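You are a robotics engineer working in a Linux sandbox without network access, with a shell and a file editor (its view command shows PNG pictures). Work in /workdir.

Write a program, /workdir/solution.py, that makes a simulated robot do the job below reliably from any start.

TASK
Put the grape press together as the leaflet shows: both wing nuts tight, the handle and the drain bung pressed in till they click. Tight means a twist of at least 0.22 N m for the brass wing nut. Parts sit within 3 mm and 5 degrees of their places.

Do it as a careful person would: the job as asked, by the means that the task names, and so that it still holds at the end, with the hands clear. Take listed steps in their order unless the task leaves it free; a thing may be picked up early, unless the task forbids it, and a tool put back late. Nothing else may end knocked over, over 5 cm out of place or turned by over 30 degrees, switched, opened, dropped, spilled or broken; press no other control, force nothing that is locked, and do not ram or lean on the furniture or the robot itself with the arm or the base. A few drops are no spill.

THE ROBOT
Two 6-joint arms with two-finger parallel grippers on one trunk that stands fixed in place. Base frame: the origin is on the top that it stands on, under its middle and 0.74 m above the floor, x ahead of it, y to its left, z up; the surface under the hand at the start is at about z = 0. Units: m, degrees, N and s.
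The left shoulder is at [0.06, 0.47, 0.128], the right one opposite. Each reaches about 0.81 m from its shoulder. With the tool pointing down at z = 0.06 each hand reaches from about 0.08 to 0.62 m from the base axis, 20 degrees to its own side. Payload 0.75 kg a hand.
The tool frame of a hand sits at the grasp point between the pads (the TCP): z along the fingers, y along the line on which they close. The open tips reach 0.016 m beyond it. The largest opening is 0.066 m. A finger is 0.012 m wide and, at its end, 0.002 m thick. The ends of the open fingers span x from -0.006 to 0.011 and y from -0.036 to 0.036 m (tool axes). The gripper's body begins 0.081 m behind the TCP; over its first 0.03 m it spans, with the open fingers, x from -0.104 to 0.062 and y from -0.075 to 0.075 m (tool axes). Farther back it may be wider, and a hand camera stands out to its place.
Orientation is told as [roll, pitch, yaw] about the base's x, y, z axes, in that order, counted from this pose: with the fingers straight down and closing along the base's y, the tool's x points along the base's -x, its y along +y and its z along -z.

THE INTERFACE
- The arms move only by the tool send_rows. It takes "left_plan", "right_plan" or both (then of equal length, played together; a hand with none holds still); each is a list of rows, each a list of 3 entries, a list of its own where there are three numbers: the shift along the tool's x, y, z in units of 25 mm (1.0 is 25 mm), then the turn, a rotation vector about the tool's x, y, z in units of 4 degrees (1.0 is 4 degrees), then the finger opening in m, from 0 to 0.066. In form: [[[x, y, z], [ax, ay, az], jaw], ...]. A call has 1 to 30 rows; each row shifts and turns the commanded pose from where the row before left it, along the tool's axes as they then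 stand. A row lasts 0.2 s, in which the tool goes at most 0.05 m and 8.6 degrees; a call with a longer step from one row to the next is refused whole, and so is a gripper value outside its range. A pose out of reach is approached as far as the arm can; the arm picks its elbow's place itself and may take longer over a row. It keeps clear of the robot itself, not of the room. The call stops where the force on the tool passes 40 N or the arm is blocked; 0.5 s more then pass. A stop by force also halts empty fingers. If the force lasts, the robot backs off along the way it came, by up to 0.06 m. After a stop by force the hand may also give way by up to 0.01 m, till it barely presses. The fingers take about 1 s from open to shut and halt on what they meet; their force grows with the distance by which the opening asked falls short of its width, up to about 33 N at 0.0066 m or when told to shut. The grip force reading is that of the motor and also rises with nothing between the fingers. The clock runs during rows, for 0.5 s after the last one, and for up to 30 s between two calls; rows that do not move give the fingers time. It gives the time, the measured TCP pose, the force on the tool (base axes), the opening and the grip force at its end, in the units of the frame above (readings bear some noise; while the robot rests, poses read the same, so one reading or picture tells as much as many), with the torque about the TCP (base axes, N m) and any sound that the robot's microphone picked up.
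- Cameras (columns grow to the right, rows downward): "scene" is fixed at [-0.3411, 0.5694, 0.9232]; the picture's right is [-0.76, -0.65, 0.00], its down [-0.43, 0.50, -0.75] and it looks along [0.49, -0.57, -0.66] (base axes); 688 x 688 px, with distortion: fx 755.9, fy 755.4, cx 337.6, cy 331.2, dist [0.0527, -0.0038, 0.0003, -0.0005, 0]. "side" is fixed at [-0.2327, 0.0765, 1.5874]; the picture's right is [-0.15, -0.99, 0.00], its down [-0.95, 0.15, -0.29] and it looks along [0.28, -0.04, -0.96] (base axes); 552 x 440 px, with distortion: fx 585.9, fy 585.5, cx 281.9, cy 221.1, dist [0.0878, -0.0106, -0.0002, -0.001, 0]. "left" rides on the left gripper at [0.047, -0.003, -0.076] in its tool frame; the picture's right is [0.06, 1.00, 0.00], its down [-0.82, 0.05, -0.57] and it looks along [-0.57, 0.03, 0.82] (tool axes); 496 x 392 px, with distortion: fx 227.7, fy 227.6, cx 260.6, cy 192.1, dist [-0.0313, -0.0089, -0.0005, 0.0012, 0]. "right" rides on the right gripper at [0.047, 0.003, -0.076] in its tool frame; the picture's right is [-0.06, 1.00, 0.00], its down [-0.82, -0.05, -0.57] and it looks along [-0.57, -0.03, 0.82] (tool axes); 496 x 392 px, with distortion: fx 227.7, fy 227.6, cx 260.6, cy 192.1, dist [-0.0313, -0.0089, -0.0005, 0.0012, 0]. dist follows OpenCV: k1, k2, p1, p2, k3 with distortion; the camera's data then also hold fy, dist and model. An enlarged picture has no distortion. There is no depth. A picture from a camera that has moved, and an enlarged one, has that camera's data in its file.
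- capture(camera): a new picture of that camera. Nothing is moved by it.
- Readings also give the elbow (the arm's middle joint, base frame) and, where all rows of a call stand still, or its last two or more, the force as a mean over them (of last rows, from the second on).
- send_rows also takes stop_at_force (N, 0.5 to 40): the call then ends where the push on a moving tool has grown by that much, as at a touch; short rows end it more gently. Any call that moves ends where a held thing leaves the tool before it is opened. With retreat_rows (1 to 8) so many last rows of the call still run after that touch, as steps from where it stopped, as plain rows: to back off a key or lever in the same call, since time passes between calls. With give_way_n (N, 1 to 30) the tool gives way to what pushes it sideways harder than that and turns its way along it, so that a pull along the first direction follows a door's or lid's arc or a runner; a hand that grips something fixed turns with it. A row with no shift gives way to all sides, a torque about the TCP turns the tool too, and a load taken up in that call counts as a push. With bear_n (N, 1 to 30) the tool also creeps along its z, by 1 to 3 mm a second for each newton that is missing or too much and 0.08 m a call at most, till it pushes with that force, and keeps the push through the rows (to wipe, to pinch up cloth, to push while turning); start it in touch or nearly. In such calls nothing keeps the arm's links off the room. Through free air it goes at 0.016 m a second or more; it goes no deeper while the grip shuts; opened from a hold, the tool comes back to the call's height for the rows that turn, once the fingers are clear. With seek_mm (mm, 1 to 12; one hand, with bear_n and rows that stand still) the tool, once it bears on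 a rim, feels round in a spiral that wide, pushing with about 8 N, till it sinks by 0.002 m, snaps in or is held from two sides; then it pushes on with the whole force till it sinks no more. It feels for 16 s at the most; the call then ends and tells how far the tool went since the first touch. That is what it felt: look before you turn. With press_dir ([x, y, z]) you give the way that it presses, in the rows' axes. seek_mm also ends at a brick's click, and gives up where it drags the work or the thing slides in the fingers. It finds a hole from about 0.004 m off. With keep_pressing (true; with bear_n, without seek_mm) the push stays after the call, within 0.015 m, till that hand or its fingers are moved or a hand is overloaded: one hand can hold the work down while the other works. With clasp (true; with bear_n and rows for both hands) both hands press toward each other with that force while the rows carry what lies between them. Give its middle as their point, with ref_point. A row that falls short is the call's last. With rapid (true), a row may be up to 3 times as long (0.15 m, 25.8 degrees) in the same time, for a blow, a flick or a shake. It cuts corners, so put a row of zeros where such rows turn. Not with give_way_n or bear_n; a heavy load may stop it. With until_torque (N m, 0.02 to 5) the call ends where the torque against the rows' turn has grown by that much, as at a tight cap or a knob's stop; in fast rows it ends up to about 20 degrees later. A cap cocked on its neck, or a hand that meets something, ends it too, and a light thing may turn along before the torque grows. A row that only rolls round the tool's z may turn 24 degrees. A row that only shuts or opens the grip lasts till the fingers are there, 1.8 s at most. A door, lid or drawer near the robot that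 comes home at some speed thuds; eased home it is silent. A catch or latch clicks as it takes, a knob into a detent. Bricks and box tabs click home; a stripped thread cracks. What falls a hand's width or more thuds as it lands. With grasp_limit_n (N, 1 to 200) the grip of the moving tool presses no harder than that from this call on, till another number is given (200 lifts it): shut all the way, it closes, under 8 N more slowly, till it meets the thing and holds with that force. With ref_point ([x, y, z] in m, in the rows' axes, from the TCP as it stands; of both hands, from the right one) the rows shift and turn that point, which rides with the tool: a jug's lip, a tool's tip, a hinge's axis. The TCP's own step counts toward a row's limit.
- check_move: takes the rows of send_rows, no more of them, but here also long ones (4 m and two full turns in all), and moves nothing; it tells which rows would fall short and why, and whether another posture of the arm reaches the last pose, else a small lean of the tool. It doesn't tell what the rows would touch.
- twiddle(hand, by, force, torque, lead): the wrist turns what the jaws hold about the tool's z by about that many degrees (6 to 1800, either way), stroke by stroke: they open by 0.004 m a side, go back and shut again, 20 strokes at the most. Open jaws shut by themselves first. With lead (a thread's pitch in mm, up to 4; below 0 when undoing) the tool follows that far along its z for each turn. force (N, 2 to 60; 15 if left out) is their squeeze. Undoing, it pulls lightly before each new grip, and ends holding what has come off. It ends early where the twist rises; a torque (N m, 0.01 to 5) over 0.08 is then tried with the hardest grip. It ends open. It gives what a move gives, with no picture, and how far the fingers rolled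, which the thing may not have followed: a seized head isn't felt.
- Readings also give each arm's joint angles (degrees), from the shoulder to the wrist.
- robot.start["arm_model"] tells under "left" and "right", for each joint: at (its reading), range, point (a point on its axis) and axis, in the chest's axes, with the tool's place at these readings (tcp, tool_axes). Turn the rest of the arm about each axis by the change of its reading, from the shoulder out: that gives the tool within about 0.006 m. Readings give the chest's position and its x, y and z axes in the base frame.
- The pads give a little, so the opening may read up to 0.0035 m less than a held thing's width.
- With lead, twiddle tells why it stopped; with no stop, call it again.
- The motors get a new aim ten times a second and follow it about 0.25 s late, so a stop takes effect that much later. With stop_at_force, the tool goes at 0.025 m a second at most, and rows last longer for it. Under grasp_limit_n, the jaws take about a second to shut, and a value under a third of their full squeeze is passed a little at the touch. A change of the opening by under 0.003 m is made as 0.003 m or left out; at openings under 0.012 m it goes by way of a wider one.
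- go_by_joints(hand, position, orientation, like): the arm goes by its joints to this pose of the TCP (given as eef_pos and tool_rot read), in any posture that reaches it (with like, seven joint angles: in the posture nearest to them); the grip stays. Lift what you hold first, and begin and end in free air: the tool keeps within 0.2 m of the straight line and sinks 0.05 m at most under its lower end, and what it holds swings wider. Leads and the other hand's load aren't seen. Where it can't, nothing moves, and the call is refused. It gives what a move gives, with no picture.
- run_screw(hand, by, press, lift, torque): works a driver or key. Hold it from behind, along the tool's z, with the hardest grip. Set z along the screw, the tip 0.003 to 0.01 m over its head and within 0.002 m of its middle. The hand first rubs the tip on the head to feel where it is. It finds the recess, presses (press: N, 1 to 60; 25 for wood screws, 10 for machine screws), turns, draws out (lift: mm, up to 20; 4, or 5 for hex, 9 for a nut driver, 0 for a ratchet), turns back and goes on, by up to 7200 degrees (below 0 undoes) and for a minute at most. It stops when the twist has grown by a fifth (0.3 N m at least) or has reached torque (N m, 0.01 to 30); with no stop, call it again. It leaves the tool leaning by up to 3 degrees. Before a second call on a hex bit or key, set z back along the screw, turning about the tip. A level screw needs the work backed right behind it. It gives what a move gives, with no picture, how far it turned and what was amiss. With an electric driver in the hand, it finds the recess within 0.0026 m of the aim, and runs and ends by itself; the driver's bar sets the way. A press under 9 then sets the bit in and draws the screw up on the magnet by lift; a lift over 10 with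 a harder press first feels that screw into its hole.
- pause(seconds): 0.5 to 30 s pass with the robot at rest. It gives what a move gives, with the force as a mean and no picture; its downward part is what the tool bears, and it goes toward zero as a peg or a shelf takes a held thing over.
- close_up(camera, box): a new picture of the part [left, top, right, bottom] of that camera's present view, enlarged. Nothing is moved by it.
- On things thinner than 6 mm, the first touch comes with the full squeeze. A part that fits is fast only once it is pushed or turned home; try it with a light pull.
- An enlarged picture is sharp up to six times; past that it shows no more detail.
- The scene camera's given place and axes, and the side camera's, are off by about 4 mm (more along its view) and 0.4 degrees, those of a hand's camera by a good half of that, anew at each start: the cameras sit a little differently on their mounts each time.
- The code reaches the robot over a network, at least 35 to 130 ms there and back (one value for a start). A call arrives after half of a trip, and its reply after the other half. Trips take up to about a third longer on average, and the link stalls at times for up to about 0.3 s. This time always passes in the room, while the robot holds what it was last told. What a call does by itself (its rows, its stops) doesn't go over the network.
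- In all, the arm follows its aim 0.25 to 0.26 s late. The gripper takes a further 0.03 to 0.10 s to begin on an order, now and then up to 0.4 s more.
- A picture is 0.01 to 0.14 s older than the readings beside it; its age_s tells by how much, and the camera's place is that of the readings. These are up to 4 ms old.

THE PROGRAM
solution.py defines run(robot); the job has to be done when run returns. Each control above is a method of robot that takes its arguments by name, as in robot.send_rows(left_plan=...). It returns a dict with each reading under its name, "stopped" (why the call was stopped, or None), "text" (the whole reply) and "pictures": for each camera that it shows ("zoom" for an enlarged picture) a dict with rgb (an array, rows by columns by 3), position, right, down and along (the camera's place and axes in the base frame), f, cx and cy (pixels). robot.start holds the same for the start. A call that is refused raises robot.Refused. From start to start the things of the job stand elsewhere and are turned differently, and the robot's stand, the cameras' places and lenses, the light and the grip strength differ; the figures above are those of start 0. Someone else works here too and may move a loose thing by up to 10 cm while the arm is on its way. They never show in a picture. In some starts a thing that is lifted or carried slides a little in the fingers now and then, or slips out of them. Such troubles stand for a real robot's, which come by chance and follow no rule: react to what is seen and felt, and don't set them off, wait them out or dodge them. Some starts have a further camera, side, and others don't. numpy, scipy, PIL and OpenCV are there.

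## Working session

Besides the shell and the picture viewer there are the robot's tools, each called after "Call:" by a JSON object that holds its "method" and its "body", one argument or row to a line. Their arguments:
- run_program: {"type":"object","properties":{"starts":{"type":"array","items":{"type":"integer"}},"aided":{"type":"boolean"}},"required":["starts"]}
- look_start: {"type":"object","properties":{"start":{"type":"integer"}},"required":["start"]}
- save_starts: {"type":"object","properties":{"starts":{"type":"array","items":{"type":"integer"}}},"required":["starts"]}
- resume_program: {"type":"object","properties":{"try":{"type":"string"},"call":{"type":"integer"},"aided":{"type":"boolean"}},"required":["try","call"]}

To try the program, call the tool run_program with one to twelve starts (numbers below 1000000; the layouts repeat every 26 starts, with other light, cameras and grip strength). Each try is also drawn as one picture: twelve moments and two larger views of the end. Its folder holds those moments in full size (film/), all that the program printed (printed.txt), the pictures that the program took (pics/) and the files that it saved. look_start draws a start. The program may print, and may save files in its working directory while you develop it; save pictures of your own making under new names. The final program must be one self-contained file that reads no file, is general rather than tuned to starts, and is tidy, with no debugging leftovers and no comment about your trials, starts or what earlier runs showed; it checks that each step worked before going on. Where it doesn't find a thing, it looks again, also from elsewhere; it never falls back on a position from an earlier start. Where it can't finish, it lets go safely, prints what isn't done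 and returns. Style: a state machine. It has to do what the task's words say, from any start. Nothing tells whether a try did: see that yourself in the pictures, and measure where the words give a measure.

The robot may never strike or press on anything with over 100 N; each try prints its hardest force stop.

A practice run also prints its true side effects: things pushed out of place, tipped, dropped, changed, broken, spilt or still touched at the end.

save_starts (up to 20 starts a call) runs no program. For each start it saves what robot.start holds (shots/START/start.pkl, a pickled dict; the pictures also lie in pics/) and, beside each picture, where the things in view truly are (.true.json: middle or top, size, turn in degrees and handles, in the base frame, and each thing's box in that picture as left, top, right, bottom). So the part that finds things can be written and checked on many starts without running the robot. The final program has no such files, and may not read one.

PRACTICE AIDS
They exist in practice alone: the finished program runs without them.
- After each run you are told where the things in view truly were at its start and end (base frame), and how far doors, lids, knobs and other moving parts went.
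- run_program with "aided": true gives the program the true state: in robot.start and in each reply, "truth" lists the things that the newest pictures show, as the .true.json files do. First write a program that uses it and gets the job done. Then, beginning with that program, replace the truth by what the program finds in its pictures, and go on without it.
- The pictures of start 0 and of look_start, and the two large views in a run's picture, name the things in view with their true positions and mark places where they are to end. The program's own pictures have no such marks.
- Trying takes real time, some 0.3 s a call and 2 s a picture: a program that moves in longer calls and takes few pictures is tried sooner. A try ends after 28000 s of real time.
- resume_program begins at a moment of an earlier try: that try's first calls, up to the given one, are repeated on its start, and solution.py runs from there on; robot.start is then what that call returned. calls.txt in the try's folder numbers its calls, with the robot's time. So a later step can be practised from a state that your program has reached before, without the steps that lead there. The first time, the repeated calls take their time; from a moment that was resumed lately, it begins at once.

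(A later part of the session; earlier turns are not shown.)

```bash
cd /workdir; cat src/j_hands.py src/f_space.py
```

```text
# ---------------------------------------------------------------- taking, carrying and leaving things

class Setback(Exception):
    """A step did not go as planned."""


class Hands(Planner):
    """The moves that all steps share.  One arm works at a time while the other waits at home."""

    def __init__(self, robot):
        super().__init__(robot)
        self.held = self.hold = self.holder = None

    def balls(self, arm, jaw=None):
        if self.holder is arm:
            return carried_balls(self.held.kind, self.hold, arm.width)
        return np.vstack([hand_balls(arm.jaw), hand_balls(arm.jaw if jaw is None else jaw)])

    def route(self, arm, q, jaw=None):
        path = free_path(arm, arm.q, q, self.balls(arm, jaw), self.solids(self.held))
        if path is None:
            raise Setback("no free path")
        return path

    def travel(self, arm, path, jaw=None):
        room = path_gaps(arm, path, self.balls(arm, jaw), self.solids(self.held))
        if jaw is not None:
            arm.jaw = jaw
        arm.follow(path, np.clip(room / 0.025, 0.25, 1.0))

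    def go(self, arm, q, jaw=None):
        self.travel(arm, self.route(arm, q, jaw), jaw)

    def move(self, arm, q, jaw=None):
        for other in self.arms:
            if other is not arm and np.abs(other.q - self.home(other)).max() > 5 * DEG:
                self.arm = other
                self.go(other, self.home(other), OPEN)
        self.arm = arm
        self.go(arm, q, jaw)

    def line(self, arm, T, speed=0.3, **options):
        path = arm.straight(arm.q, T, 0.005)
        if path is None:
            raise Setback("out of reach")
        arm.follow(path, speed, **options)

    def back_off(self, arm, direction):
        """Draws the hand back in a straight line, as far as it has room and reach for."""
        for length in (0.04, 0.02, 0.008):
            path = arm.straight(arm.q, shifted(arm.tool, direction * length), 0.005)
            if path is not None:
                room = path_gaps(arm, path, self.balls(arm), self.solids(self.held))
                if room[-1] > min(room[0], 5 * MM) - 1 * MM:
                    return arm.follow(path, 0.3, learn=False)

    # looking closely

    def close_photo(self, arm, points, margin):
        """An enlarged picture around some points."""
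        local = place(inverse(arm.camera(arm.reading)), points)
        uv, size = arm.lens.pixels(local), arm.lens.size
        pad = margin * arm.lens.f[0] / max(0.05, local[:, 2].mean())
        low, high = np.clip(uv.min(0) - pad, 0, size), np.clip(uv.max(0) + pad, 0, size)
        half = size / 2 * max(0.2, ((high - low) / size).max())
        if half[0] > 0.42 * size[0]:
            return arm.photo()
        centre = np.clip((low + high) / 2, half, size - half)
        return arm.photo(np.r_[centre - half, centre + half])

    def sight(self, arm, thing, shift, lean, depth, others=()):
        """Fits a resting thing in a close picture; where it shows badly, more widely and from other poses too."""
        kind, fits = thing.kind, []
        picture = self.close_photo(arm, place(thing.T, kind.balls[:, :3]), 3 * shift * MM)
        view = self.view(picture, self.blockers(thing))
        cov = spread((shift, shift, depth), (lean, lean, max(1.5, 0.04 * shift / kind.radius)))

        def fit_at(T, scale):
            return find_pose(kind.mesh, T, about(cov * scale ** 2, T[:3, 3] - place(T, kind.centre)), [view])
        starts = [thing.T] if thing.T[2, 2] > 0.7 else [thing.T, spun(thing.T, thing.centre, math.pi)]
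        fit = max((fit_at(T, 1) for T in starts), key=lambda fit: fit.share)
        if kind is NUT:
            others = [spun(thing.T, thing.centre, angle * DEG) for angle in range(20, 180, 20)]
        if fit.share < 0.52:
            fits = [fit_at(T, 2) for T in [thing.T, *others]]
        LOG('refit', kind.name, f6(offset(thing.T, fit.T)), fit.share, fit.count, *[round(f.share, 2) for f in fits])  #D
        fit = max([fit] + [other for other in fits if other.count > 40], key=lambda other: other.share + 0.07 * (other is fit))
        SHOW('refit ' + kind.name, view, (kind.mesh, fit.T))  #D
        return fit

    def refit(self, arm, thing, shift=4.0, lean=0.8, depth=1.2, others=()):
        """Measures anew where a resting thing is."""
        fit = self.sight(arm, thing, shift, lean, depth, others)
        if fit.share < 0.3 or fit.count < 40:
            thing.missed += 1
            if thing.seat is None or thing.missed > 2:
                self.lose(thing, thing.centre)
            raise Setback(f"the {thing.kind.name} is not where it was")
        thing.T, thing.missed = fit.T, 0

    def lose(self, thing, near):
        """Notes that a thing has to be looked for, first of all near a point."""
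        if thing is self.held:
            self.held = self.holder = self.arm.load = None
        self.things.remove(thing)
        thing.seat, thing.missed = None, 0
        self.lost.append((thing, near))

    def see_hold(self, arm):
        """Measures how the held thing sits in the fingers; it may have slid, or swung about the line between them."""
        kind, best = self.held.kind, None
        picture = self.close_photo(arm, place(arm.tool @ self.hold, kind.balls[:, :3]), 0.012)
        view, tool = self.view(picture, self.blockers(self.held)), arm.forward(picture.reading + arm.offsets)
        droop = np.r_[0, 0, 0, np.cross(place(self.hold, kind.centre) - PINCH * MM, tool[2, :3])] * 4 * DEG / 0.07
        for swing, scale in [(0, 1), (0, 3)] + [(sign * swing, 2) for swing in (15, 30, 45, 65, 85) for sign in (1, -1)]:
            hold = pose(PINCH * MM, rot_y(swing * DEG)) @ pose(-PINCH * MM) @ self.hold
            cov = spread((2 * scale, 0.7, 2 * scale), (1.5, 4 * scale, 1.5)) + np.outer(droop, droop)
            cov = turned(about(cov, hold[:3, 3] - PINCH * MM), tool[:3, :3])
            fit = find_pose(kind.mesh, tool @ hold, cov, [view], 2 + scale, 1500 * scale)
            LOG('hold', kind.name, f6(offset(self.hold, inverse(tool) @ fit.T)), fit.share, fit.count, 'w', arm.width * 1e3)  #D
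            if best is None or fit.share > best.share + 0.05 and fit.count > 40:
                best = fit
            if best.share > (0.38 if scale == 3 else 0.5):
                break
        SHOW('hold ' + kind.name, view, (kind.mesh, best.T))  #D
        if best.share < 0.35 or best.count < 40:
            raise Setback(f"the {kind.name} has slipped")
        self.hold = inverse(tool) @ best.T

    def open_view(self, arm, path):
        """The index of the last posture on a path at which nothing hides the held thing from the camera."""
        points = place(inverse(arm.mount) @ self.hold, self.held.kind.balls[:, :3])
        points = points[arm.lens.inside(arm.lens.pixels(points)) & (points[:, 2] > 0.02)]
        hiding = []
        for q in path:
            view = View(arm.lens, arm.forward(q) @ arm.mount, self.blockers(self.held))
            hiding.append(hidden(points * (1 + 0.03 / np.linalg.norm(points, axis=1, keepdims=True)), view.blockers).sum())
        return len(path) - 1 - int(np.argmin(hiding[::-1]))

    def see_press(self, arm):
        """The base's pose as this arm finds it from where it stands; the beam shows it too, once it is on."""
        picture, calibration = arm.photo(), self.calibration
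        beams = [beam for beam in self.all(BEAM) if beam.seat]
        mesh = joined(BASE.mesh, *[BEAM.mesh.moved(BEAM_SEAT.T[:3, 3], BEAM_SEAT.T[:3, :3]) for _ in beams])
        blockers = self.blockers(self.base, self.held, *beams)
        if self.holder is arm:
            blockers.append((self.held.kind.mesh, arm.tool @ self.hold))
        view, prior = self.view(picture, blockers), calibration.base
        fit = fit_pose(mesh, prior, calibration.doubt(arm, picture.reading) + spread(0.8, 0.15), [view])
        LOG('base', f6(offset(prior, fit.T)), fit.share, fit.count, 'sd', f6(np.sqrt(np.diag(fit.cov))))  #D
        SHOW('base', view, (mesh, fit.T))  #D
        return fit.T if fit.share > 0.4 and fit.count > 80 else prior

    # taking and leaving

    def grasp(self, arm, thing, grip, stop):
        self.move(arm, stop.back, grip.opening)
        self.refit(arm, thing)
        thing.T = min(thing.kind.alike(thing.T), key=lambda T: norm(offset(T, stop.T)[3:]))
        if not thing.kind.turns:
            thing.T = thing.T @ flat_pose(0, 0, yaw_of(inverse(thing.T) @ stop.T))
        if norm(offset(thing.T, stop.T)[3:]) > 20 * DEG:
            raise Setback(f"the {thing.kind.name} lies another way")
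        tool = thing.T @ grip.T
        arm.settle(tool @ pose(-Z * BACK_OFF), tolerance=1.5 * MM, tries=1)
        self.line(arm, tool)
        LOG('at', f6(offset(tool, arm.tool)), 'q', arm.q / DEG)  #D
        if arm.settle(tool, tolerance=0.8 * MM, height=0.7) > 3 * MM:
            raise Setback(f"the hand does not get to the {thing.kind.name}")
        before = arm.tool
        arm.set_jaw(0)
        LOG('shut', f6(offset(tool, arm.tool)), arm.width * 1e3, arm.reply[arm.hand + '_finger_force'])  #D
        if not max(1 * MM, grip.width - 4.5 * MM) < arm.width < grip.width + 2 * MM:
            raise Setback(f"the fingers missed the {thing.kind.name}")
        hold = inverse(before) @ thing.T
        pinched = place(grip.T, PINCH * MM)
        hold[1, 3] -= place(hold, pinched)[1]
        self.held, self.hold, self.holder = thing, hold, arm
        arm.load = thing.kind.mass, place(hold, thing.kind.centre)
        self.line(arm, raised(arm.tool, LIFT))

    def posture_for(self, arm, T, q):
        """The posture near q that puts the held thing at the pose T."""
        found = arm.posture_near(T @ inverse(self.hold), q)
        if found is None:
            raise Setback("out of reach")
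        return found

    def bring(self, arm, T, speed, **options):
        """Moves the held thing straight to the pose T, and tells how far above that it has stayed."""
        self.line(arm, T @ inverse(self.hold), speed, **options)
        return self.height_over(arm, T)

    def height_over(self, arm, T):
        """How far the held thing's highest point is above where the pose T puts it."""
        points = self.held.kind.balls[:, :3]
        return (place(arm.tool @ self.hold, points) - place(T, points))[:, 2].max()

    def let_go(self, arm, opening, back_off=BACK_OFF):
        self.held.T = arm.tool @ self.hold
        self.held = self.holder = arm.load = None
        arm.follow([arm.q, arm.q], learn=False, relax=False)
        arm.set_jaw(opening)
        if back_off:
            self.line(arm, arm.tool @ pose(-Z * back_off), 0.4)

# ---------------------------------------------------------------- clearance and paths

def gaps(balls, solids, far=0.03, floor=0.0):
    """For each set of balls (x, y, z, radius), its least distance from the solids and the bench top."""
    balls = np.asarray(balls)
    least = np.minimum((balls[..., 2] - balls[..., 3]).min(1) - floor, far)
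    if not solids:
        return least
    low = balls[..., 2] - balls[..., 3] < max(s.high[2] for s in solids) + far
    owner, balls = np.nonzero(low)[0], balls[low]
    if not len(balls):
        return least
    centres, radii = balls[:, :3], balls[:, 3]
    lows, highs = centres - radii[:, None] - far, centres + radii[:, None] + far
    all_low, all_high = lows.min(0), highs.max(0)
    for solid in solids:
        if np.all(solid.low < all_high) and np.all(solid.high > all_low):
            near = np.flatnonzero(np.all((lows < solid.high) & (highs > solid.low), axis=1))
            if len(near):
                np.minimum.at(least, owner[near], solid.distance(centres[near]) - radii[near])
    return least


def finger_balls():
    sections = np.array(FINGER_SECTIONS, float)[::-1]
    balls = []
    for z in np.r_[np.arange(16, -25, -3.0), np.arange(-27, -82, -6.0)]:
        x0, x1, y0, y1 = (np.interp(z, sections[:, 0], sections[:, k]) for k in range(1, 5))
        xs = np.linspace(x0, x1, 2 + int((x1 - x0) / 11))
        balls += [(x, y, z, (16 - z) / 40) for x in xs for y in (y0, y1)]
        balls += [(x, (y0 + y1) / 2, z, (16 - z) / 40) for x in (x0, x1) if y1 - y0 > 10]
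    return np.array(balls) * MM


FINGER_BALLS = finger_balls()
BODY_BALLS = np.array([(x, y, -92, 14) for x in (-7, 10) for y in np.linspace(-65, 65, 9)]
                      + [(-82, y, z, 25) for y in (-6, 6) for z in (-112, -122)]
                      + [(-50, 0, -126, 18), (48, 0, -87, 16), (30, 0, -95, 14), (0, -25, -112, 20), (0, 25, -112, 20)]
                      + [(0, 0, z, 36) for z in (-128, -152, -176, -200)]) * MM


def hand_balls(width):
    finger = FINGER_BALLS + (0, width / 2, 0, 0)
    return np.vstack([finger, finger * (1, -1, 1, 1), BODY_BALLS])


def balls_at(T, balls):
    return np.column_stack([place(T, balls[:, :3]), balls[:, 3]])


def arm_balls(arm, q, balls):
    """The balls that ride with the tool, and those of the forearm."""
    T, points, _ = arm.chain(q)
    forearm = np.column_stack([np.linspace(points[2], points[3], 9)[:-1], np.full(8, 0.036)])
    return np.vstack([balls_at(T, balls), forearm])


def path_gaps(arm, path, balls, solids, far=0.03):
    return gaps([arm_balls(arm, q, balls) for q in path], solids, far)


def arched(arm, start, goal, height):
    """The joint line between two postures, with the wrist lifted by a height between its ends."""
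    reach = norm(arm.forward(start)[:3, 3] - arm.forward(goal)[:3, 3]) + 2 * height
    count = max(3, math.ceil(max(reach / 0.018, np.abs(goal - start).max() / (5 * DEG))))
    path = []
    for s in np.linspace(0, 1, count + 1):
        lift = height * min(1.0, 6 * s * (1 - s)) if height else 0.0
        eased = s if not height else s * s * (3 - 2 * s)
        q = start + eased * (goal - start)
        if lift:
            d = arm.chain(q)[1][3] - arm.shoulder + UP * lift
            length = min(norm(d), max(0.54 - 0.13 * arm.mass, norm(d - UP * lift)))
            upper, kink = norm(UPPER_ARM), math.atan2(UPPER_ARM[0], UPPER_ARM[2])
            bend = math.acos((length ** 2 - upper ** 2 - FOREARM ** 2) / (2 * upper * FOREARM))
            lean = (math.acos(min(1.0, d[2] / length)) - kink
                    - math.atan2(FOREARM * math.sin(bend), upper + FOREARM * math.cos(bend)))
            pitch = q[4] + (q[1] + q[2] - lean - bend - kink) * math.cos(q[3])
            pitch = np.clip(pitch, JOINT_MIN[4] + arm.offsets[4], JOINT_MAX[4] + arm.offsets[4])
            q = np.array([q[0], lean, bend + kink, q[3], pitch, q[5]])
        path.append(q)
    return path


def keeps_clear(arm, path, balls, solids, margin):
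    """Whether a path keeps a margin from the solids; near its ends, as much as they allow."""
    found = path_gaps(arm, path, balls, solids, margin)
    tips = np.array([arm.forward(q)[:3, 3] for q in path])
    way = np.r_[0, np.cumsum(np.maximum(np.linalg.norm(np.diff(tips, axis=0), axis=1),
                                        0.1 * np.abs(np.diff(path, axis=0)).max(1)))]
    near_ends = np.minimum(found[0] + 0.15 * np.maximum(way - 0.03, 0), found[-1] + 0.15 * np.maximum(way[-1] - way - 0.03, 0))
    return bool(np.all(found >= np.minimum(margin, 0.8 * near_ends - 0.0005)))


def ways_out(arm, q, balls, solids):
    """Straight strokes that lead from a posture into freer air, the most promising first."""
    T, here = arm.forward(q), path_gaps(arm, [q], balls, solids)[0]
    shifts = [UP * z for z in (0.05, 0.09, 0.12)]
    shifts += [d * r + UP * z for d in around(24) for r, z in ((0.045, 0.005), (0.09, 0.02))]
    found = []
    for shift in shifts:
        path = arm.straight(q, shifted(T, shift), 0.006)
        if path is not None and arm.strain(path[-1], arm.mass) < max(3.0, arm.strain(q, arm.mass)):
            room = path_gaps(arm, path, balls, solids)
            if room.min() > min(0.75 * here - 0.0005, 0.008):
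                found.append((room[-1] + room.min() - 0.05 * norm(shift[:2]) - 0.004 * arm.strain(path[-1], arm.mass), path))
    return [path for _, path in sorted(found, key=lambda pair: -pair[0])]


def free_path(arm, start, goal, balls, solids, margin=0.02):
    """A joint path that keeps clear of the solids, or None."""
    def bridge(out, into):
        for height in (0, 0.03, 0.06, 0.1, 0.15, 0.2):
            middle = arched(arm, out[-1], into[-1], height)
            if keeps_clear(arm, middle, balls, solids, margin):
                return out[:-1] + middle + into[-2::-1]
        return None
    path = bridge([start], [goal])
    if path is None:
        outs, intos = ([[q]] + ways_out(arm, q, balls, solids)[:4] for q in (start, goal))
        pairs = sorted(itertools.product(range(len(outs)), range(len(intos))), key=sum)[1:]
        path = next(filter(None, (bridge(outs[i], intos[j]) for i, j in pairs)), None)
    return path
```

```bash
cd /workdir; cat src/i_plan.py src/c_parts.py
```

```text
# ---------------------------------------------------------------- planning a transfer

BACK_OFF, NUT_BACK_OFF, LIFT, STROKE = 0.04, 0.014, 0.028, 180 * DEG
NEVER = 1e3


class Stop:
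    """A place to take or leave a thing: its pose, and the postures backed off from it, at it, and with it lifted."""

    def __init__(self, cost=NEVER, T=None, back=None, at=None, lifted=None):
        self.cost, self.T, self.back, self.at, self.lifted = cost, T, back, at, lifted


def near(solids, point, reach=0.4):
    return [s for s in solids if np.all(s.low < point + reach) and np.all(s.high > point - reach)]


def reachable_stops(arm, grip, poses, lift, back_off, roll):
    for T in poses:
        tool = T @ grip.T
        for at in arm.postures(tool) if tool[2, 2] < 0.1 else ():
            back = arm.posture_near(tool @ pose(-Z * back_off), at)
            lifted = arm.posture_near(raised(tool, lift), at, 60 * DEG)
            if back is not None and lifted is not None and at[5] + roll < JOINT_MAX[5]:
                cost = max(arm.strain(back), arm.strain(at, grip.mass), arm.strain(lifted, grip.mass))
                if cost < 5:
                    yield Stop(cost, T, back, at, lifted)


def best_stop(arm, grip, poses, lift, solids, opening, surcharge=0.0, back_off=BACK_OFF, roll=0.0):
    """The easiest stop for a thing at one of the poses among the solids, with some roll of the wrist to spare."""
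    best, open_hand, shut_hand = Stop(), hand_balls(opening), hand_balls(grip.width)
    for stop in sorted(reachable_stops(arm, grip, poses, lift, back_off, roll), key=lambda stop: stop.cost):
        if stop.cost >= best.cost:
            break
        tool = stop.T @ grip.T
        sweep = [arm_balls(arm, q, open_hand) for q in np.linspace(stop.at, stop.back, 4)]
        sweep += [arm_balls(arm, arm.solve(raised(tool, s * lift), stop.at + s * (stop.lifted - stop.at)), shut_hand)
                  for s in np.linspace(0, 1, 2 + int(lift / 0.02))[1:]]
        room = min(gaps(sweep, near(solids, tool[:3, 3]), 0.01, floor=-0.005).min(), gaps(sweep[:1], []).min() * 3)
        stop.cost += (max(0.0, 0.009 - room) / 0.004) ** 2 - 400 * min(0.0, gaps(sweep[:4], GUARDED, floor=-1).min())
        if room > 1.5 * MM and stop.cost < best.cost:
            best = stop
    best.cost += surcharge
    return best


class Transfer:
    """One arm's way to bring a thing from where it is to another stop."""

    def __init__(self, arm, thing, grip, take, leave):
        self.arm, self.thing, self.grip, self.take, self.leave = arm, thing, grip, take, leave
        self.cost, self.rest = grip.cost + take.cost + leave.cost, None
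        if self.cost < NEVER:
            self.cost += 0.05 * travel_time(arm, take.lifted, leave.lifted)


def resting_poses(kind, xs, ys, yaw_step):
    yaws = np.arange(0, 360 if kind in (BUNG, HANDLE) else 180 if kind.turns else 1, yaw_step) * DEG
    return [flat_pose(x, y, yaw) @ kind.rests[0] for x, y, yaw in itertools.product(xs, ys, yaws)]


def cheapest(options):
    return min(options, key=lambda option: option.cost)


class Planner(Cell):
    """Chooses the arm, the grip and the postures for a transfer."""

    def __init__(self, robot):
        super().__init__(robot)
        self.attempts = Counter()

    def ways(self, kind):
        return [(arm, grip) for arm in self.arms for grip in kind.grips]

    def parts_to_come(self, kind):
        """The solids of the parts that will be in the press by the time that a kind of part is wanted."""
        filled = [thing.seat for thing in self.things]
        seats = itertools.takewhile(lambda seat: seat.kind is not kind, SEATS)
        return [solid.moved(self.base.T @ seat.T) for seat in seats if seat not in filled for solid in seat.kind.solids]

    def takes(self, thing, T=None, solids=None, to_fit=False):
        """For each arm and grip, the stop that takes a thing."""
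        poses = thing.kind.alike(thing.T if T is None else T)
        solids = self.solids(thing) if solids is None else solids
        return [best_stop(arm, grip, poses, LIFT, solids, grip.opening, thing.failures[arm, grip] + thing.failures[arm])
                if grip.fits or not to_fit else Stop() for arm, grip in self.ways(thing.kind)]

    def leave(self, arm, grip, seat, solids):
        """The stop that leaves a part at its seat."""
        T, surcharge = raised(self.base.T @ seat.T, seat.slide), self.attempts[seat, arm, grip]
        if seat.kind is not NUT:
            return best_stop(arm, grip, seat.kind.alike(T), seat.lift, solids, grip.release, surcharge)
        poses = [T @ flat_pose(0, 0, yaw * DEG) for yaw in range(0, 360, 15)]
        stop = best_stop(arm, grip, poses, seat.lift, solids, grip.release, 0.0, NUT_BACK_OFF, STROKE + 12 * DEG)
        stop.cost = 2.5 * stop.cost + surcharge
        return stop

    def leaves(self, seat, solids):
        return [self.leave(arm, grip, seat, solids) if grip.fits else Stop() for arm, grip in self.ways(seat.kind)]

    def transfer(self, thing, takes, leaves):
        return cheapest(Transfer(arm, thing, grip, take, leave)
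                        for (arm, grip), take, leave in zip(self.ways(thing.kind), takes, leaves))

    def room_at(self, kind, poses, solids, rises):
        balls = kind.balls[::max(1, len(kind.balls) // 60)]
        return np.min([gaps([balls_at(raised(T, z), balls) for T in poses], solids, 0.05, -1) for z in rises], 0)

    def spots(self, thing, least):
        """Resting poses for a part on free places of the bench, with the room around each."""
        kind = thing.kind
        found = resting_poses(kind, np.arange(0.1, 0.54, 0.03), np.arange(-0.54, 0.55, 0.03), 45)
        room = self.room_at(kind, found, self.solids(thing) + [tube(125, 0, 200).moved(self.base.T)], (-0.035, 0, 0.035))
        return [(T, gap) for T, gap in zip(found, room) if gap > least]

    def tight_spots(self, thing):
        """Resting poses between the two arms at which a part just fits in."""
        kind = thing.kind
        found = resting_poses(kind, np.arange(0.08, 0.42, 0.015), np.arange(-0.12, 0.13, 0.015), 22.5)
        room = self.room_at(kind, found, self.solids(thing) + self.parts_to_come(kind), (0, 0.035))
        return [(T, gap / 2) for T, gap in zip(found, room) if gap > 0.01]

    def relay(self, thing, leaves, spots):
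        """A transfer to a place on the bench from which one of the stops `leaves` is within reach."""
        takes, ways, best, least_cost = self.takes(thing), self.ways(thing.kind), None, NEVER
        arms = [cheapest(Transfer(arm, thing, grip, stop, stop) for (arm, grip), stop in zip(ways, stops)).arm
                for stops in (takes, leaves)]
        solids = self.solids(thing) + self.parts_to_come(thing.kind)

        def guess(spot):
            reach = [norm(spot[0][:2, 3] - arm.shoulder[:2]) for arm in arms]
            return max(0.48, *reach) + max(0.0, 0.27 - min(reach)) - 2 * spot[1] + 0.05 * norm(spot[0][:2, 3] - thing.T[:2, 3])
        for index, (T, room) in enumerate(sorted(spots, key=guess)[:150]):
            stops = downs = self.takes(thing, T, solids)
            if thing.kind.set_down is not thing.kind.rests[0]:
                downs = self.takes(thing, T @ thing.kind.set_down, solids)
            first, second = self.transfer(thing, takes, downs), self.transfer(thing, stops, leaves)
            first.rest = T
            cost = first.cost + second.cost + (0.05 - room) / 0.02
            if cost < least_cost:
                best, least_cost = first, cost
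            if least_cost < cheapest(takes).cost + cheapest(leaves).cost + 1.5 + index / 8:
                break
        return best, least_cost

    def crowds(self, beam):
        """Whether the loose beam reaches over or close to the press or another part."""
        others = [s for thing in self.things if thing is not beam and thing.kind.grips for s in thing.solids()]
        shadow = [balls_at(raised(beam.T, z), BEAM.balls) for z in (-0.04, 0)]
        return gaps(shadow, others + self.base.solids(), floor=-1).min() < 0.02

    def will_be_shut_in(self, thing):
        """Whether a loose part lies so close to the press that it will be hard to take once the press has grown."""
        coming = self.parts_to_come(thing.kind)
        if thing.checked is thing.T or not coming or norm(thing.T[:2, 3] - self.base.T[:2, 3]) > 0.2 + thing.kind.radius:
            return False
        fixed = self.solids(*[other for other in self.things if other.kind.grips and not other.seat])
        now, later = (cheapest(self.takes(thing, solids=solids)).cost for solids in (fixed, fixed + coming))
        if later < max(2.5, now + 1):
            thing.checked = thing.T
        return thing.checked is not thing.T

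    def share_out(self, seats):
        """The transfer for the first of some like seats that leaves easy parts for the others, and that seat's stops."""
        things, leaves = self.loose(seats[0].kind), []
        solids = self.solids(*things[:len(things) == 1])
        for seat in seats:
            leaves.append(self.leaves(seat, solids))
            solids = solids + [solid.moved(self.base.T @ seat.T) for solid in seat.kind.solids]
        options = [[self.transfer(thing, takes, stops) for stops in leaves]
                   for thing, takes in ((thing, self.takes(thing, to_fit=True)) for thing in things)]
        rows, columns = linear_sum_assignment([[min(option.cost, 12) for option in row] for row in options])
        LOG('share', [(options[r][k].arm.hand[0], STAVE.grips.index(options[r][k].grip) if seats[0].kind is STAVE else 0, round(min(options[r][k].cost, 99), 1)) for k, r in sorted(zip(columns, rows))])  #D
        return options[rows[np.argmin(columns)]][0], leaves[0]


def carried_balls(kind, hold, width):
    return np.vstack([hand_balls(width), balls_at(hold, kind.balls)])


# ---------------------------------------------------------------- the parts (sizes in mm)

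POST_Y, SLOT_RADIUS, DECK_Z = 94.0, 58.0, 30.1
SLEEVE_Z, SHOULDER_Z, STUD_Z = 62.0, 158.3, 188.0
DRAIN_X, SPOUT_Z = -106.0, 21.7
SLOT_ANGLES = [(15 + 30 * k) * DEG for k in range(12)]
STAVE_LENGTH, SLOT_FLOOR_Z, RACK_FLOOR_Z = 115.7, 12.0, 8.0
BAR_Z, SPINDLE_Z, SQUARE_Z = 39.0, 73.0, 87.0
POCKETS = [(x, y) for x in (-46, 0, 46) for y in (-26, 26)]
PINCH, TIP = np.array([3.0, 0, 10.0]), np.array([2.2, 0, 16.0])
X, Y, Z = np.eye(3)


class Grip:
    """The tool's pose in a part's frame, with the part's width there and the opening that clears it.

    `cost` rates the grip, and `fits` tells whether it is firm enough to fit the part with, or only to carry it.
    """

    def __init__(self, point, closing, along, tilt, width, opening, cost=0.0, fits=True, pinch=PINCH):
        axes = np.stack([np.cross(closing, along), closing, along], 1) @ rot_y(-tilt * DEG)
        self.T = pose(np.asarray(point) * MM, axes) @ pose(-pinch * MM)
        self.width, self.opening, self.cost, self.fits = width * MM, opening * MM, cost, fits
        self.release, self.mass = min(self.opening, self.width + 9 * MM), 0.0

    def at(self, T):
        """The same grip with the tool at another pose."""
        grip = copy.copy(self)
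        grip.T = T
        return grip


def presses(height, x=0, tilts=(-15, -8, 0, 8, 15, 25, 35)):
    """Ways to set the shut fingertips on a part's top."""
    return [Grip((x, 0, height), closing, -Z, tilt, 0, 0, abs(tilt) / 30, pinch=TIP)
            for closing in ((X, Y, -X, -Y) if x else (X, Y)) for tilt in tilts]


class Kind:
    """A sort of thing: its looks, its bulk, the poses it rests in and the ways to hold it.

    `turns` tells how often it looks the same in one turn about its z axis; 0 stands for round.
    It is set down in the pose `set_down`, from which it settles into the first of its `rests`.
    """

    def __init__(self, name, pieces, solids, turns, rests=(np.eye(4),), mass=0.0, centre_z=0.0, grips=(),
                 set_down=None, presses=()):
        self.name, self.mesh, self.solids, self.turns, self.rests = name, in_mm(*pieces), solids, turns, rests
        self.mass, self.centre, self.grips, self.presses = mass, Z * centre_z * MM, grips, presses
        for grip in grips:
            grip.mass = mass
        self.set_down = rests[0] if set_down is None else set_down
        a, b = (self.mesh.corners[self.mesh.edges[:, k]] for k in (0, 1))
        points = np.vstack([np.linspace(u, v, 2 + int(norm(v - u) / 0.007)) for u, v in zip(a, b)])
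        points = points[np.argsort(-np.linalg.norm(points - self.centre, axis=1))]
        points = points[np.unique(np.round(points / 0.007), axis=0, return_index=True)[1]]
        self.balls = np.column_stack([points, np.zeros(len(points))])
        self.radius = float(np.linalg.norm(points - self.centre, axis=1).max())

    def alike(self, T):
        """The poses that cannot be told from T."""
        count = self.turns or 24
        if not self.turns and abs(T[2, 2]) < 0.7:
            T = T @ flat_pose(0, 0, math.atan2(T[2, 1], T[2, 0]))
        return [T @ flat_pose(0, 0, 2 * math.pi * k / count) for k in range(count)]


def around(count):
    return [rot_z(2 * math.pi * k / count) @ X for k in range(count)]


def base_kind():
    pieces = [lathe([(81.5, 0), (81.5, 20.2), (79.5, 20.2), (79.5, 7.2), (60, 7.2), (60, 0)], RED, 48, closed=True),
              lathe([(72.8, 5), (72.8, DECK_Z)], RED, 12),
              block(43, 32, 0, SPOUT_Z, RED).moved((-100.5, 0, 0)),
              hole(circle(5.1, SPOUT_Z, 16) + (DRAIN_X, 0, 0), RED)]
    slot = hole(oblong(12.1, 23.2, DECK_Z) + (SLOT_RADIUS, 0, 0), RED)
    pieces += [slot.moved(R=rot_z(a)) for a in SLOT_ANGLES]
    solids = [tube(81.5, 0, 21), tube(72, 0, DECK_Z), box(43, 32, 0, SPOUT_Z, (-100.5, 0)), box(37, 261, 0, 12)]
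    for side in (1, -1):
        post = joined(lathe([(9.7, 5), (9.7, SLEEVE_Z)], RED, 16), lathe([(6, 57), (6, SHOULDER_Z)], STEEL, 16),
                      lathe([(4, 155), (4, STUD_Z - 1), (3, STUD_Z)], STEEL, 16))
        pieces += [post.moved((0, side * POST_Y, 0)), block(37, 60.6, 0, 11.3, RED).moved((0, side * 100.3, 0))]
        solids += [tube(r, 0, z, at=(0, side * POST_Y)) for r, z in ((9.7, SLEEVE_Z), (6, SHOULDER_Z), (4, STUD_Z))]
    return Kind("base", pieces, solids, 1)


def stave_kind():
    grips = [Grip((0, 0, STAVE_LENGTH - 8), closing, -Z, tilt, width, width + 14, cost + abs(tilt - 8) / 40)
             for closing, width, cost in ((X, 12, 0), (Y, 23, 0.4)) for tilt in (-8, 0, 8, 16, 24, 32)]
    grips += [Grip((0, 0, STAVE_LENGTH - depth), closing, -Z, tilt, width, width + 14, 0.5, False, PINCH + 2 * Z)
              for closing, width in ((X, 12), (Y, 23)) for tilt, depth in ((50, 12), (70, 25), (90, 35), (-60, 20))]
    rings = [oblong(9.2, 20.2, 0, 0.05), oblong(12, 23, 2.2, 1.4), oblong(12, 23, STAVE_LENGTH - 1.4, 1.4),
             oblong(9.2, 20.2, STAVE_LENGTH, 0.05)]
    lying = pose((-58 * MM, 0, 6 * MM), rot_y(90 * DEG)), pose((0, 58 * MM, 11.5 * MM), rot_x(90 * DEG))
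    return Kind("stave", [loft(rings, OAK)], [box(12, 23, 0, STAVE_LENGTH)], 2, (np.eye(4), *lying),
                mass=0.025, centre_z=STAVE_LENGTH / 2, grips=grips, presses=presses(STAVE_LENGTH))


def rack_kind(full):
    pieces = [block(136, 97, 0, RACK_FLOOR_Z, OAK)] + [block(29.7, 36.8, 4, 28, OAK).moved((*at, 0)) for at in POCKETS]
    if full:
        pieces += [block(12, 23, RACK_FLOOR_Z, RACK_FLOOR_Z + STAVE_LENGTH, OAK, 1.5).moved((*at, 0)) for at in POCKETS]
    return Kind("rack", pieces, [box(136, 97, 0, RACK_FLOOR_Z), box(122, 89, 0, 28)], 2, centre_z=40 if full else 14)


def hoop_kind():
    pieces = [lathe([(69.5, 0), (69.5, 16), (66, 16), (66, 0)], BLACK, 48, closed=True)]
    for side in (1, -1):
        pieces += [block(40, 26, 0, 16, BLACK).moved((side * 88, 0, 0)), hole(circle(6.7, 16, 16) + (side * POST_Y, 0, 0), BLACK)]
    grips = [Grip((87, 0, 14), closing, -Z, tilt, 42, 56, abs(tilt - 5) / 40) for closing in (X, -X) for tilt in (0, 15, 30, 42)]
    return Kind("eared hoop", pieces, [tube(69.5, 0, 16, 66), box(40, 26, 0, 16, (88, 0)), box(40, 26, 0, 16, (-88, 0))],
                2, mass=0.15, centre_z=8, grips=grips, presses=presses(16, 107, (-45, -35, 30, 38, 46)))


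def top_kind():
    pieces = [lathe([(69.5, 0), (69.5, 19), (54.6, 19), (54.6, 16), (66, 16), (66, 0)], TIN, 48, closed=True)]
    grips = [Grip((62, 0, 18), closing, -Z, tilt, 15, 31, abs(tilt - 10) / 40) for closing in (X, -X) for tilt in (0, 12, 24)]
    return Kind("top hoop", pieces, [tube(69.5, 0, 19, 66), tube(69.5, 16, 19, 54.6)], 0,
                mass=0.12, centre_z=12, grips=grips, presses=presses(19, 62))


def follower_kind():
    pieces = [lathe([(47.5, 0), (50.5, 3), (50.5, 14)], OAK, 48), lathe([(15, 5), (15, 83.6)], OAK),
              lathe([(11, 80), (11, 84)], STEEL)]
    grips = [Grip((0, 0, 73), Y, -Z, tilt, 30, 46, abs(tilt - 8) / 40) for tilt in (-10, 0, 10, 20, 30, 40)]
    return Kind("follower", pieces, [tube(50.5, 0, 14), tube(15, 0, 84)], 0, mass=0.12, centre_z=25, grips=grips,
                presses=presses(84))


def beam_kind():
    pieces = [block(220, 26, BAR_Z, BAR_Z + 16, RED), lathe([(17, 35), (17, 59), (14.5, 62)], RED),
              lathe([(7.5, 0), (7.5, SPINDLE_Z)], STEEL, 16), block(10, 10, 60, SQUARE_Z, STEEL)]
    pieces += [hole(circle(4.4, BAR_Z + 16, 16) + (side * POST_Y, 0, 0), RED) for side in (1, -1)]
    grips = [Grip((0, 0, 50), Y, -Z, tilt, 34, 52, abs(tilt - 10) / 40, False) for tilt in (-10, 0, 10, 20, 30, 40)]
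    grips += [Grip((0, 0, SPINDLE_Z + 9.4 + abs(tilt) / 13), X, -Z, tilt, 10, 26, abs(tilt - 5) / 40)
              for tilt in (-10, 0, 10, 20, 30, 40, 50)]
    return Kind("beam", pieces, [box(220, 26, BAR_Z, BAR_Z + 16), tube(17, 35, 62), tube(8, 0, SQUARE_Z)], 2,
                (np.eye(4), pose(Z * 12 * MM)), mass=0.3, centre_z=46, grips=grips, presses=presses(BAR_Z + 16, 72))


def nut_kind():
    wing = [(8.5, 1), (16, 4.1), (20.3, 13), (19.4, 21.1), (12.9, 22.1), (8.5, 10.9)]
    wing = loft([np.array([(x, y, z) for x, z in wing]) for y in (2.2, -2.2)], BRASS)
    pieces = [lathe([(9.3, 0), (9.3, 11)], BRASS), hole(circle(4.2, 11, 12), BRASS), wing, wing.moved(R=rot_z(math.pi))]
    grips = [Grip((0, 0, 13), X, -Z, tilt, 40.4, 54, abs(tilt) / 4, pinch=7 * Z) for tilt in (0, 4, -4)]
    grips += [Grip((0, 0, 15), X, -Z, tilt, 40.4, 56, tilt / 30, False) for tilt in (15, 30)]
    grips += [Grip((0, 0, 7.5), Y, -Z, tilt, 18.6, 30, 0.5, False, PINCH + 3.5 * Z) for tilt in (0, 20)]
    return Kind("wing nut", pieces, [tube(9.3, 0, 11), box(40.4, 4.4, 3, 22)], 2, mass=0.03, centre_z=9, grips=grips)


def handle_kind():
    barrel = lathe([(5.3, 8), (8.2, 20), (9.2, 44.1), (7.2, 52.3), (3.1, 54.3)], OAK, 16)
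    pieces = [loft([oblong(23.8, 23.8, 0), oblong(23.8, 23.8, 27.8), oblong(20.2, 20.2, 30)], BLACK),
              hole(oblong(10.5, 10.5, 0), BLACK).moved(R=rot_x(math.pi))]
    pieces += [barrel.moved((0, 0, 19.8), rot_y(side * 90 * DEG)) for side in (1, -1)]
    grips = [Grip((0, 0, 14), Y, -Z, tilt, 24, 40, abs(tilt - 5) / 40) for tilt in (-10, 0, 10, 20, 30)]
    grips += [Grip((end * 30, 0, 19.8), rot_x(roll * DEG) @ Z * end * side, rot_x(roll * DEG) @ -Y, tilt * side, 16.8, 26,
                   abs(tilt) / 60, False, PINCH + 2.5 * Z)
              for end in (1, -1) for side in (1, -1) for roll, tilt in ((20, 0), (18, 12), (0, 0), (0, 25))]
    edge = Y * 12 * MM
    return Kind("handle", pieces, [box(24, 24, 0, 30), box(108, 17, 11, 29)], 2,
                (np.eye(4), pose((0, 18 * MM, 12 * MM), rot_x(90 * DEG))), mass=0.08, centre_z=18, grips=grips,
                set_down=pose(-edge, rot_x(18 * DEG)) @ pose(edge), presses=presses(30))


def bung_kind():
    pieces = [lathe([(9, 12), (9, 30), (7, 32)], OAK), lathe([(4, 0), (5, 2.2), (5, 14)], OAK, 16)]
    grips = [Grip((0, 0, 25), Y, -Z, tilt, 18, 34, abs(tilt - 45) / 40, True, PINCH + 3.5 * Z) for tilt in (-55, -45, 35, 45, 55, 62)]
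    grips += [Grip((0, 0, 22), Y, -Z, tilt, 18, 32, 0.3, False, PINCH + 2 * Z) for tilt in (-90, 90, 115)]
    return Kind("bung", pieces, [tube(9, 12, 32), tube(5, 0, 12)], 0,
                (pose((-20 * MM, 0, 9 * MM), rot_y(90 * DEG)),), mass=0.005, centre_z=20, grips=grips,
                presses=presses(32))


def cradle_kind():
    pieces = [block(164, 52, 0, 6, OAK)]
    for x in (66, -66):
        pieces += [block(20, 44, 3, 48, OAK).moved((x, 0, 0))] + [block(20, 8, 45, 54, OAK).moved((x, y, 0)) for y in (18, -18)]
    return Kind("cradle", pieces, [box(164, 52, 0, 6), box(20, 44, 0, 54, (66, 0)), box(20, 44, 0, 54, (-66, 0))], 2, centre_z=20)


def leaflet_kind():
    slope = pose(R=rot_y(28 * DEG))
    return Kind("leaflet", [block(2, 421, 0, 292, PAPER).moved(R=slope[:3, :3])],
                [box(40, 431, 0, 297, (15, 0)).moved(slope), box(160, 431, 0, 30, (80, 0))], 1, centre_z=100)


BASE, STAVE, RACK, FULL_RACK, HOOP, TOP = base_kind(), stave_kind(), rack_kind(False), rack_kind(True), hoop_kind(), top_kind()
FOLLOWER, BEAM, NUT, HANDLE, BUNG, CRADLE = follower_kind(), beam_kind(), nut_kind(), handle_kind(), bung_kind(), cradle_kind()
LEAFLET = leaflet_kind()
BLOCK = Kind("block", [block(40, 40, 0, 20, OAK), hole(circle(5.3, 20, 16), OAK)], [box(40, 40, 0, 20)], 4, centre_z=10)


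class Seat:
    """A place in the press: the part's pose in the base's frame, and the heights over it at which the part may catch.

    Where a part is not put all the way down in one go, the first stretch ends at the height `free`.
    """

    def __init__(self, name, kind, x, y, z, yaw, gates, free=None):
        self.name, self.kind, self.T = name, kind, flat_pose(x * MM, y * MM, yaw, z * MM)
        self.slide = 0.0 if free is None else (free - z) * MM
        self.gates = [(gate - z) * MM - self.slide for gate in gates]
        self.clicks = kind in (HANDLE, BUNG)
        self.lift = self.gates[0] + (5 if kind is NUT else 8) * MM


STAVE_TOP_Z, BEAM_Z = SLOT_FLOOR_Z + STAVE_LENGTH, SHOULDER_Z - BAR_Z
SLOTS = [Seat(f"stave {k + 1}", STAVE, SLOT_RADIUS * math.cos(a), SLOT_RADIUS * math.sin(a), SLOT_FLOOR_Z, a, [DECK_Z])
         for k, a in enumerate(np.take(SLOT_ANGLES, [2, 3, 8, 9, 1, 4, 7, 10, 0, 5, 6, 11]))]
HOOP_SEAT = Seat("eared hoop", HOOP, 0, 0, SLEEVE_Z, 90 * DEG, [STUD_Z, SHOULDER_Z, STAVE_TOP_Z], STAVE_TOP_Z - 5)
TOP_SEAT = Seat("top hoop", TOP, 0, 0, STAVE_TOP_Z - 16, 0, [STAVE_TOP_Z], STAVE_TOP_Z - 8)
FOLLOWER_SEAT = Seat("follower", FOLLOWER, 0, 0, DECK_Z, 0, [STAVE_TOP_Z + 3])
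BEAM_SEAT = Seat("beam", BEAM, 0, 0, BEAM_Z, 90 * DEG, [STUD_Z - BAR_Z - 0.5])
NUT_SEATS = [Seat(f"{hand} wing nut", NUT, 0, side * POST_Y, SHOULDER_Z + 16.5, 0, [STUD_Z], STUD_Z - 6.5)
             for hand, side in zip(HANDS, (1, -1))]
HANDLE_SEAT = Seat("handle", HANDLE, 0, 0, BEAM_Z + SPINDLE_Z, 90 * DEG, [BEAM_Z + SQUARE_Z])
BUNG_SEAT = Seat("bung", BUNG, DRAIN_X, 0, SPOUT_Z - 9.7, 0, [SPOUT_Z])


class Thing:
    """One thing on the bench, in a hand or in the press."""

    def __init__(self, kind, T):
        self.kind, self.T, self.seat, self.checked = kind, T, None, None
        self.failures, self.missed = Counter(), 0

    @property
    def centre(self):
        return place(self.T, self.kind.centre)

    def solids(self, T=None):
        return [solid.moved(self.T if T is None else T) for solid in self.kind.solids]
```

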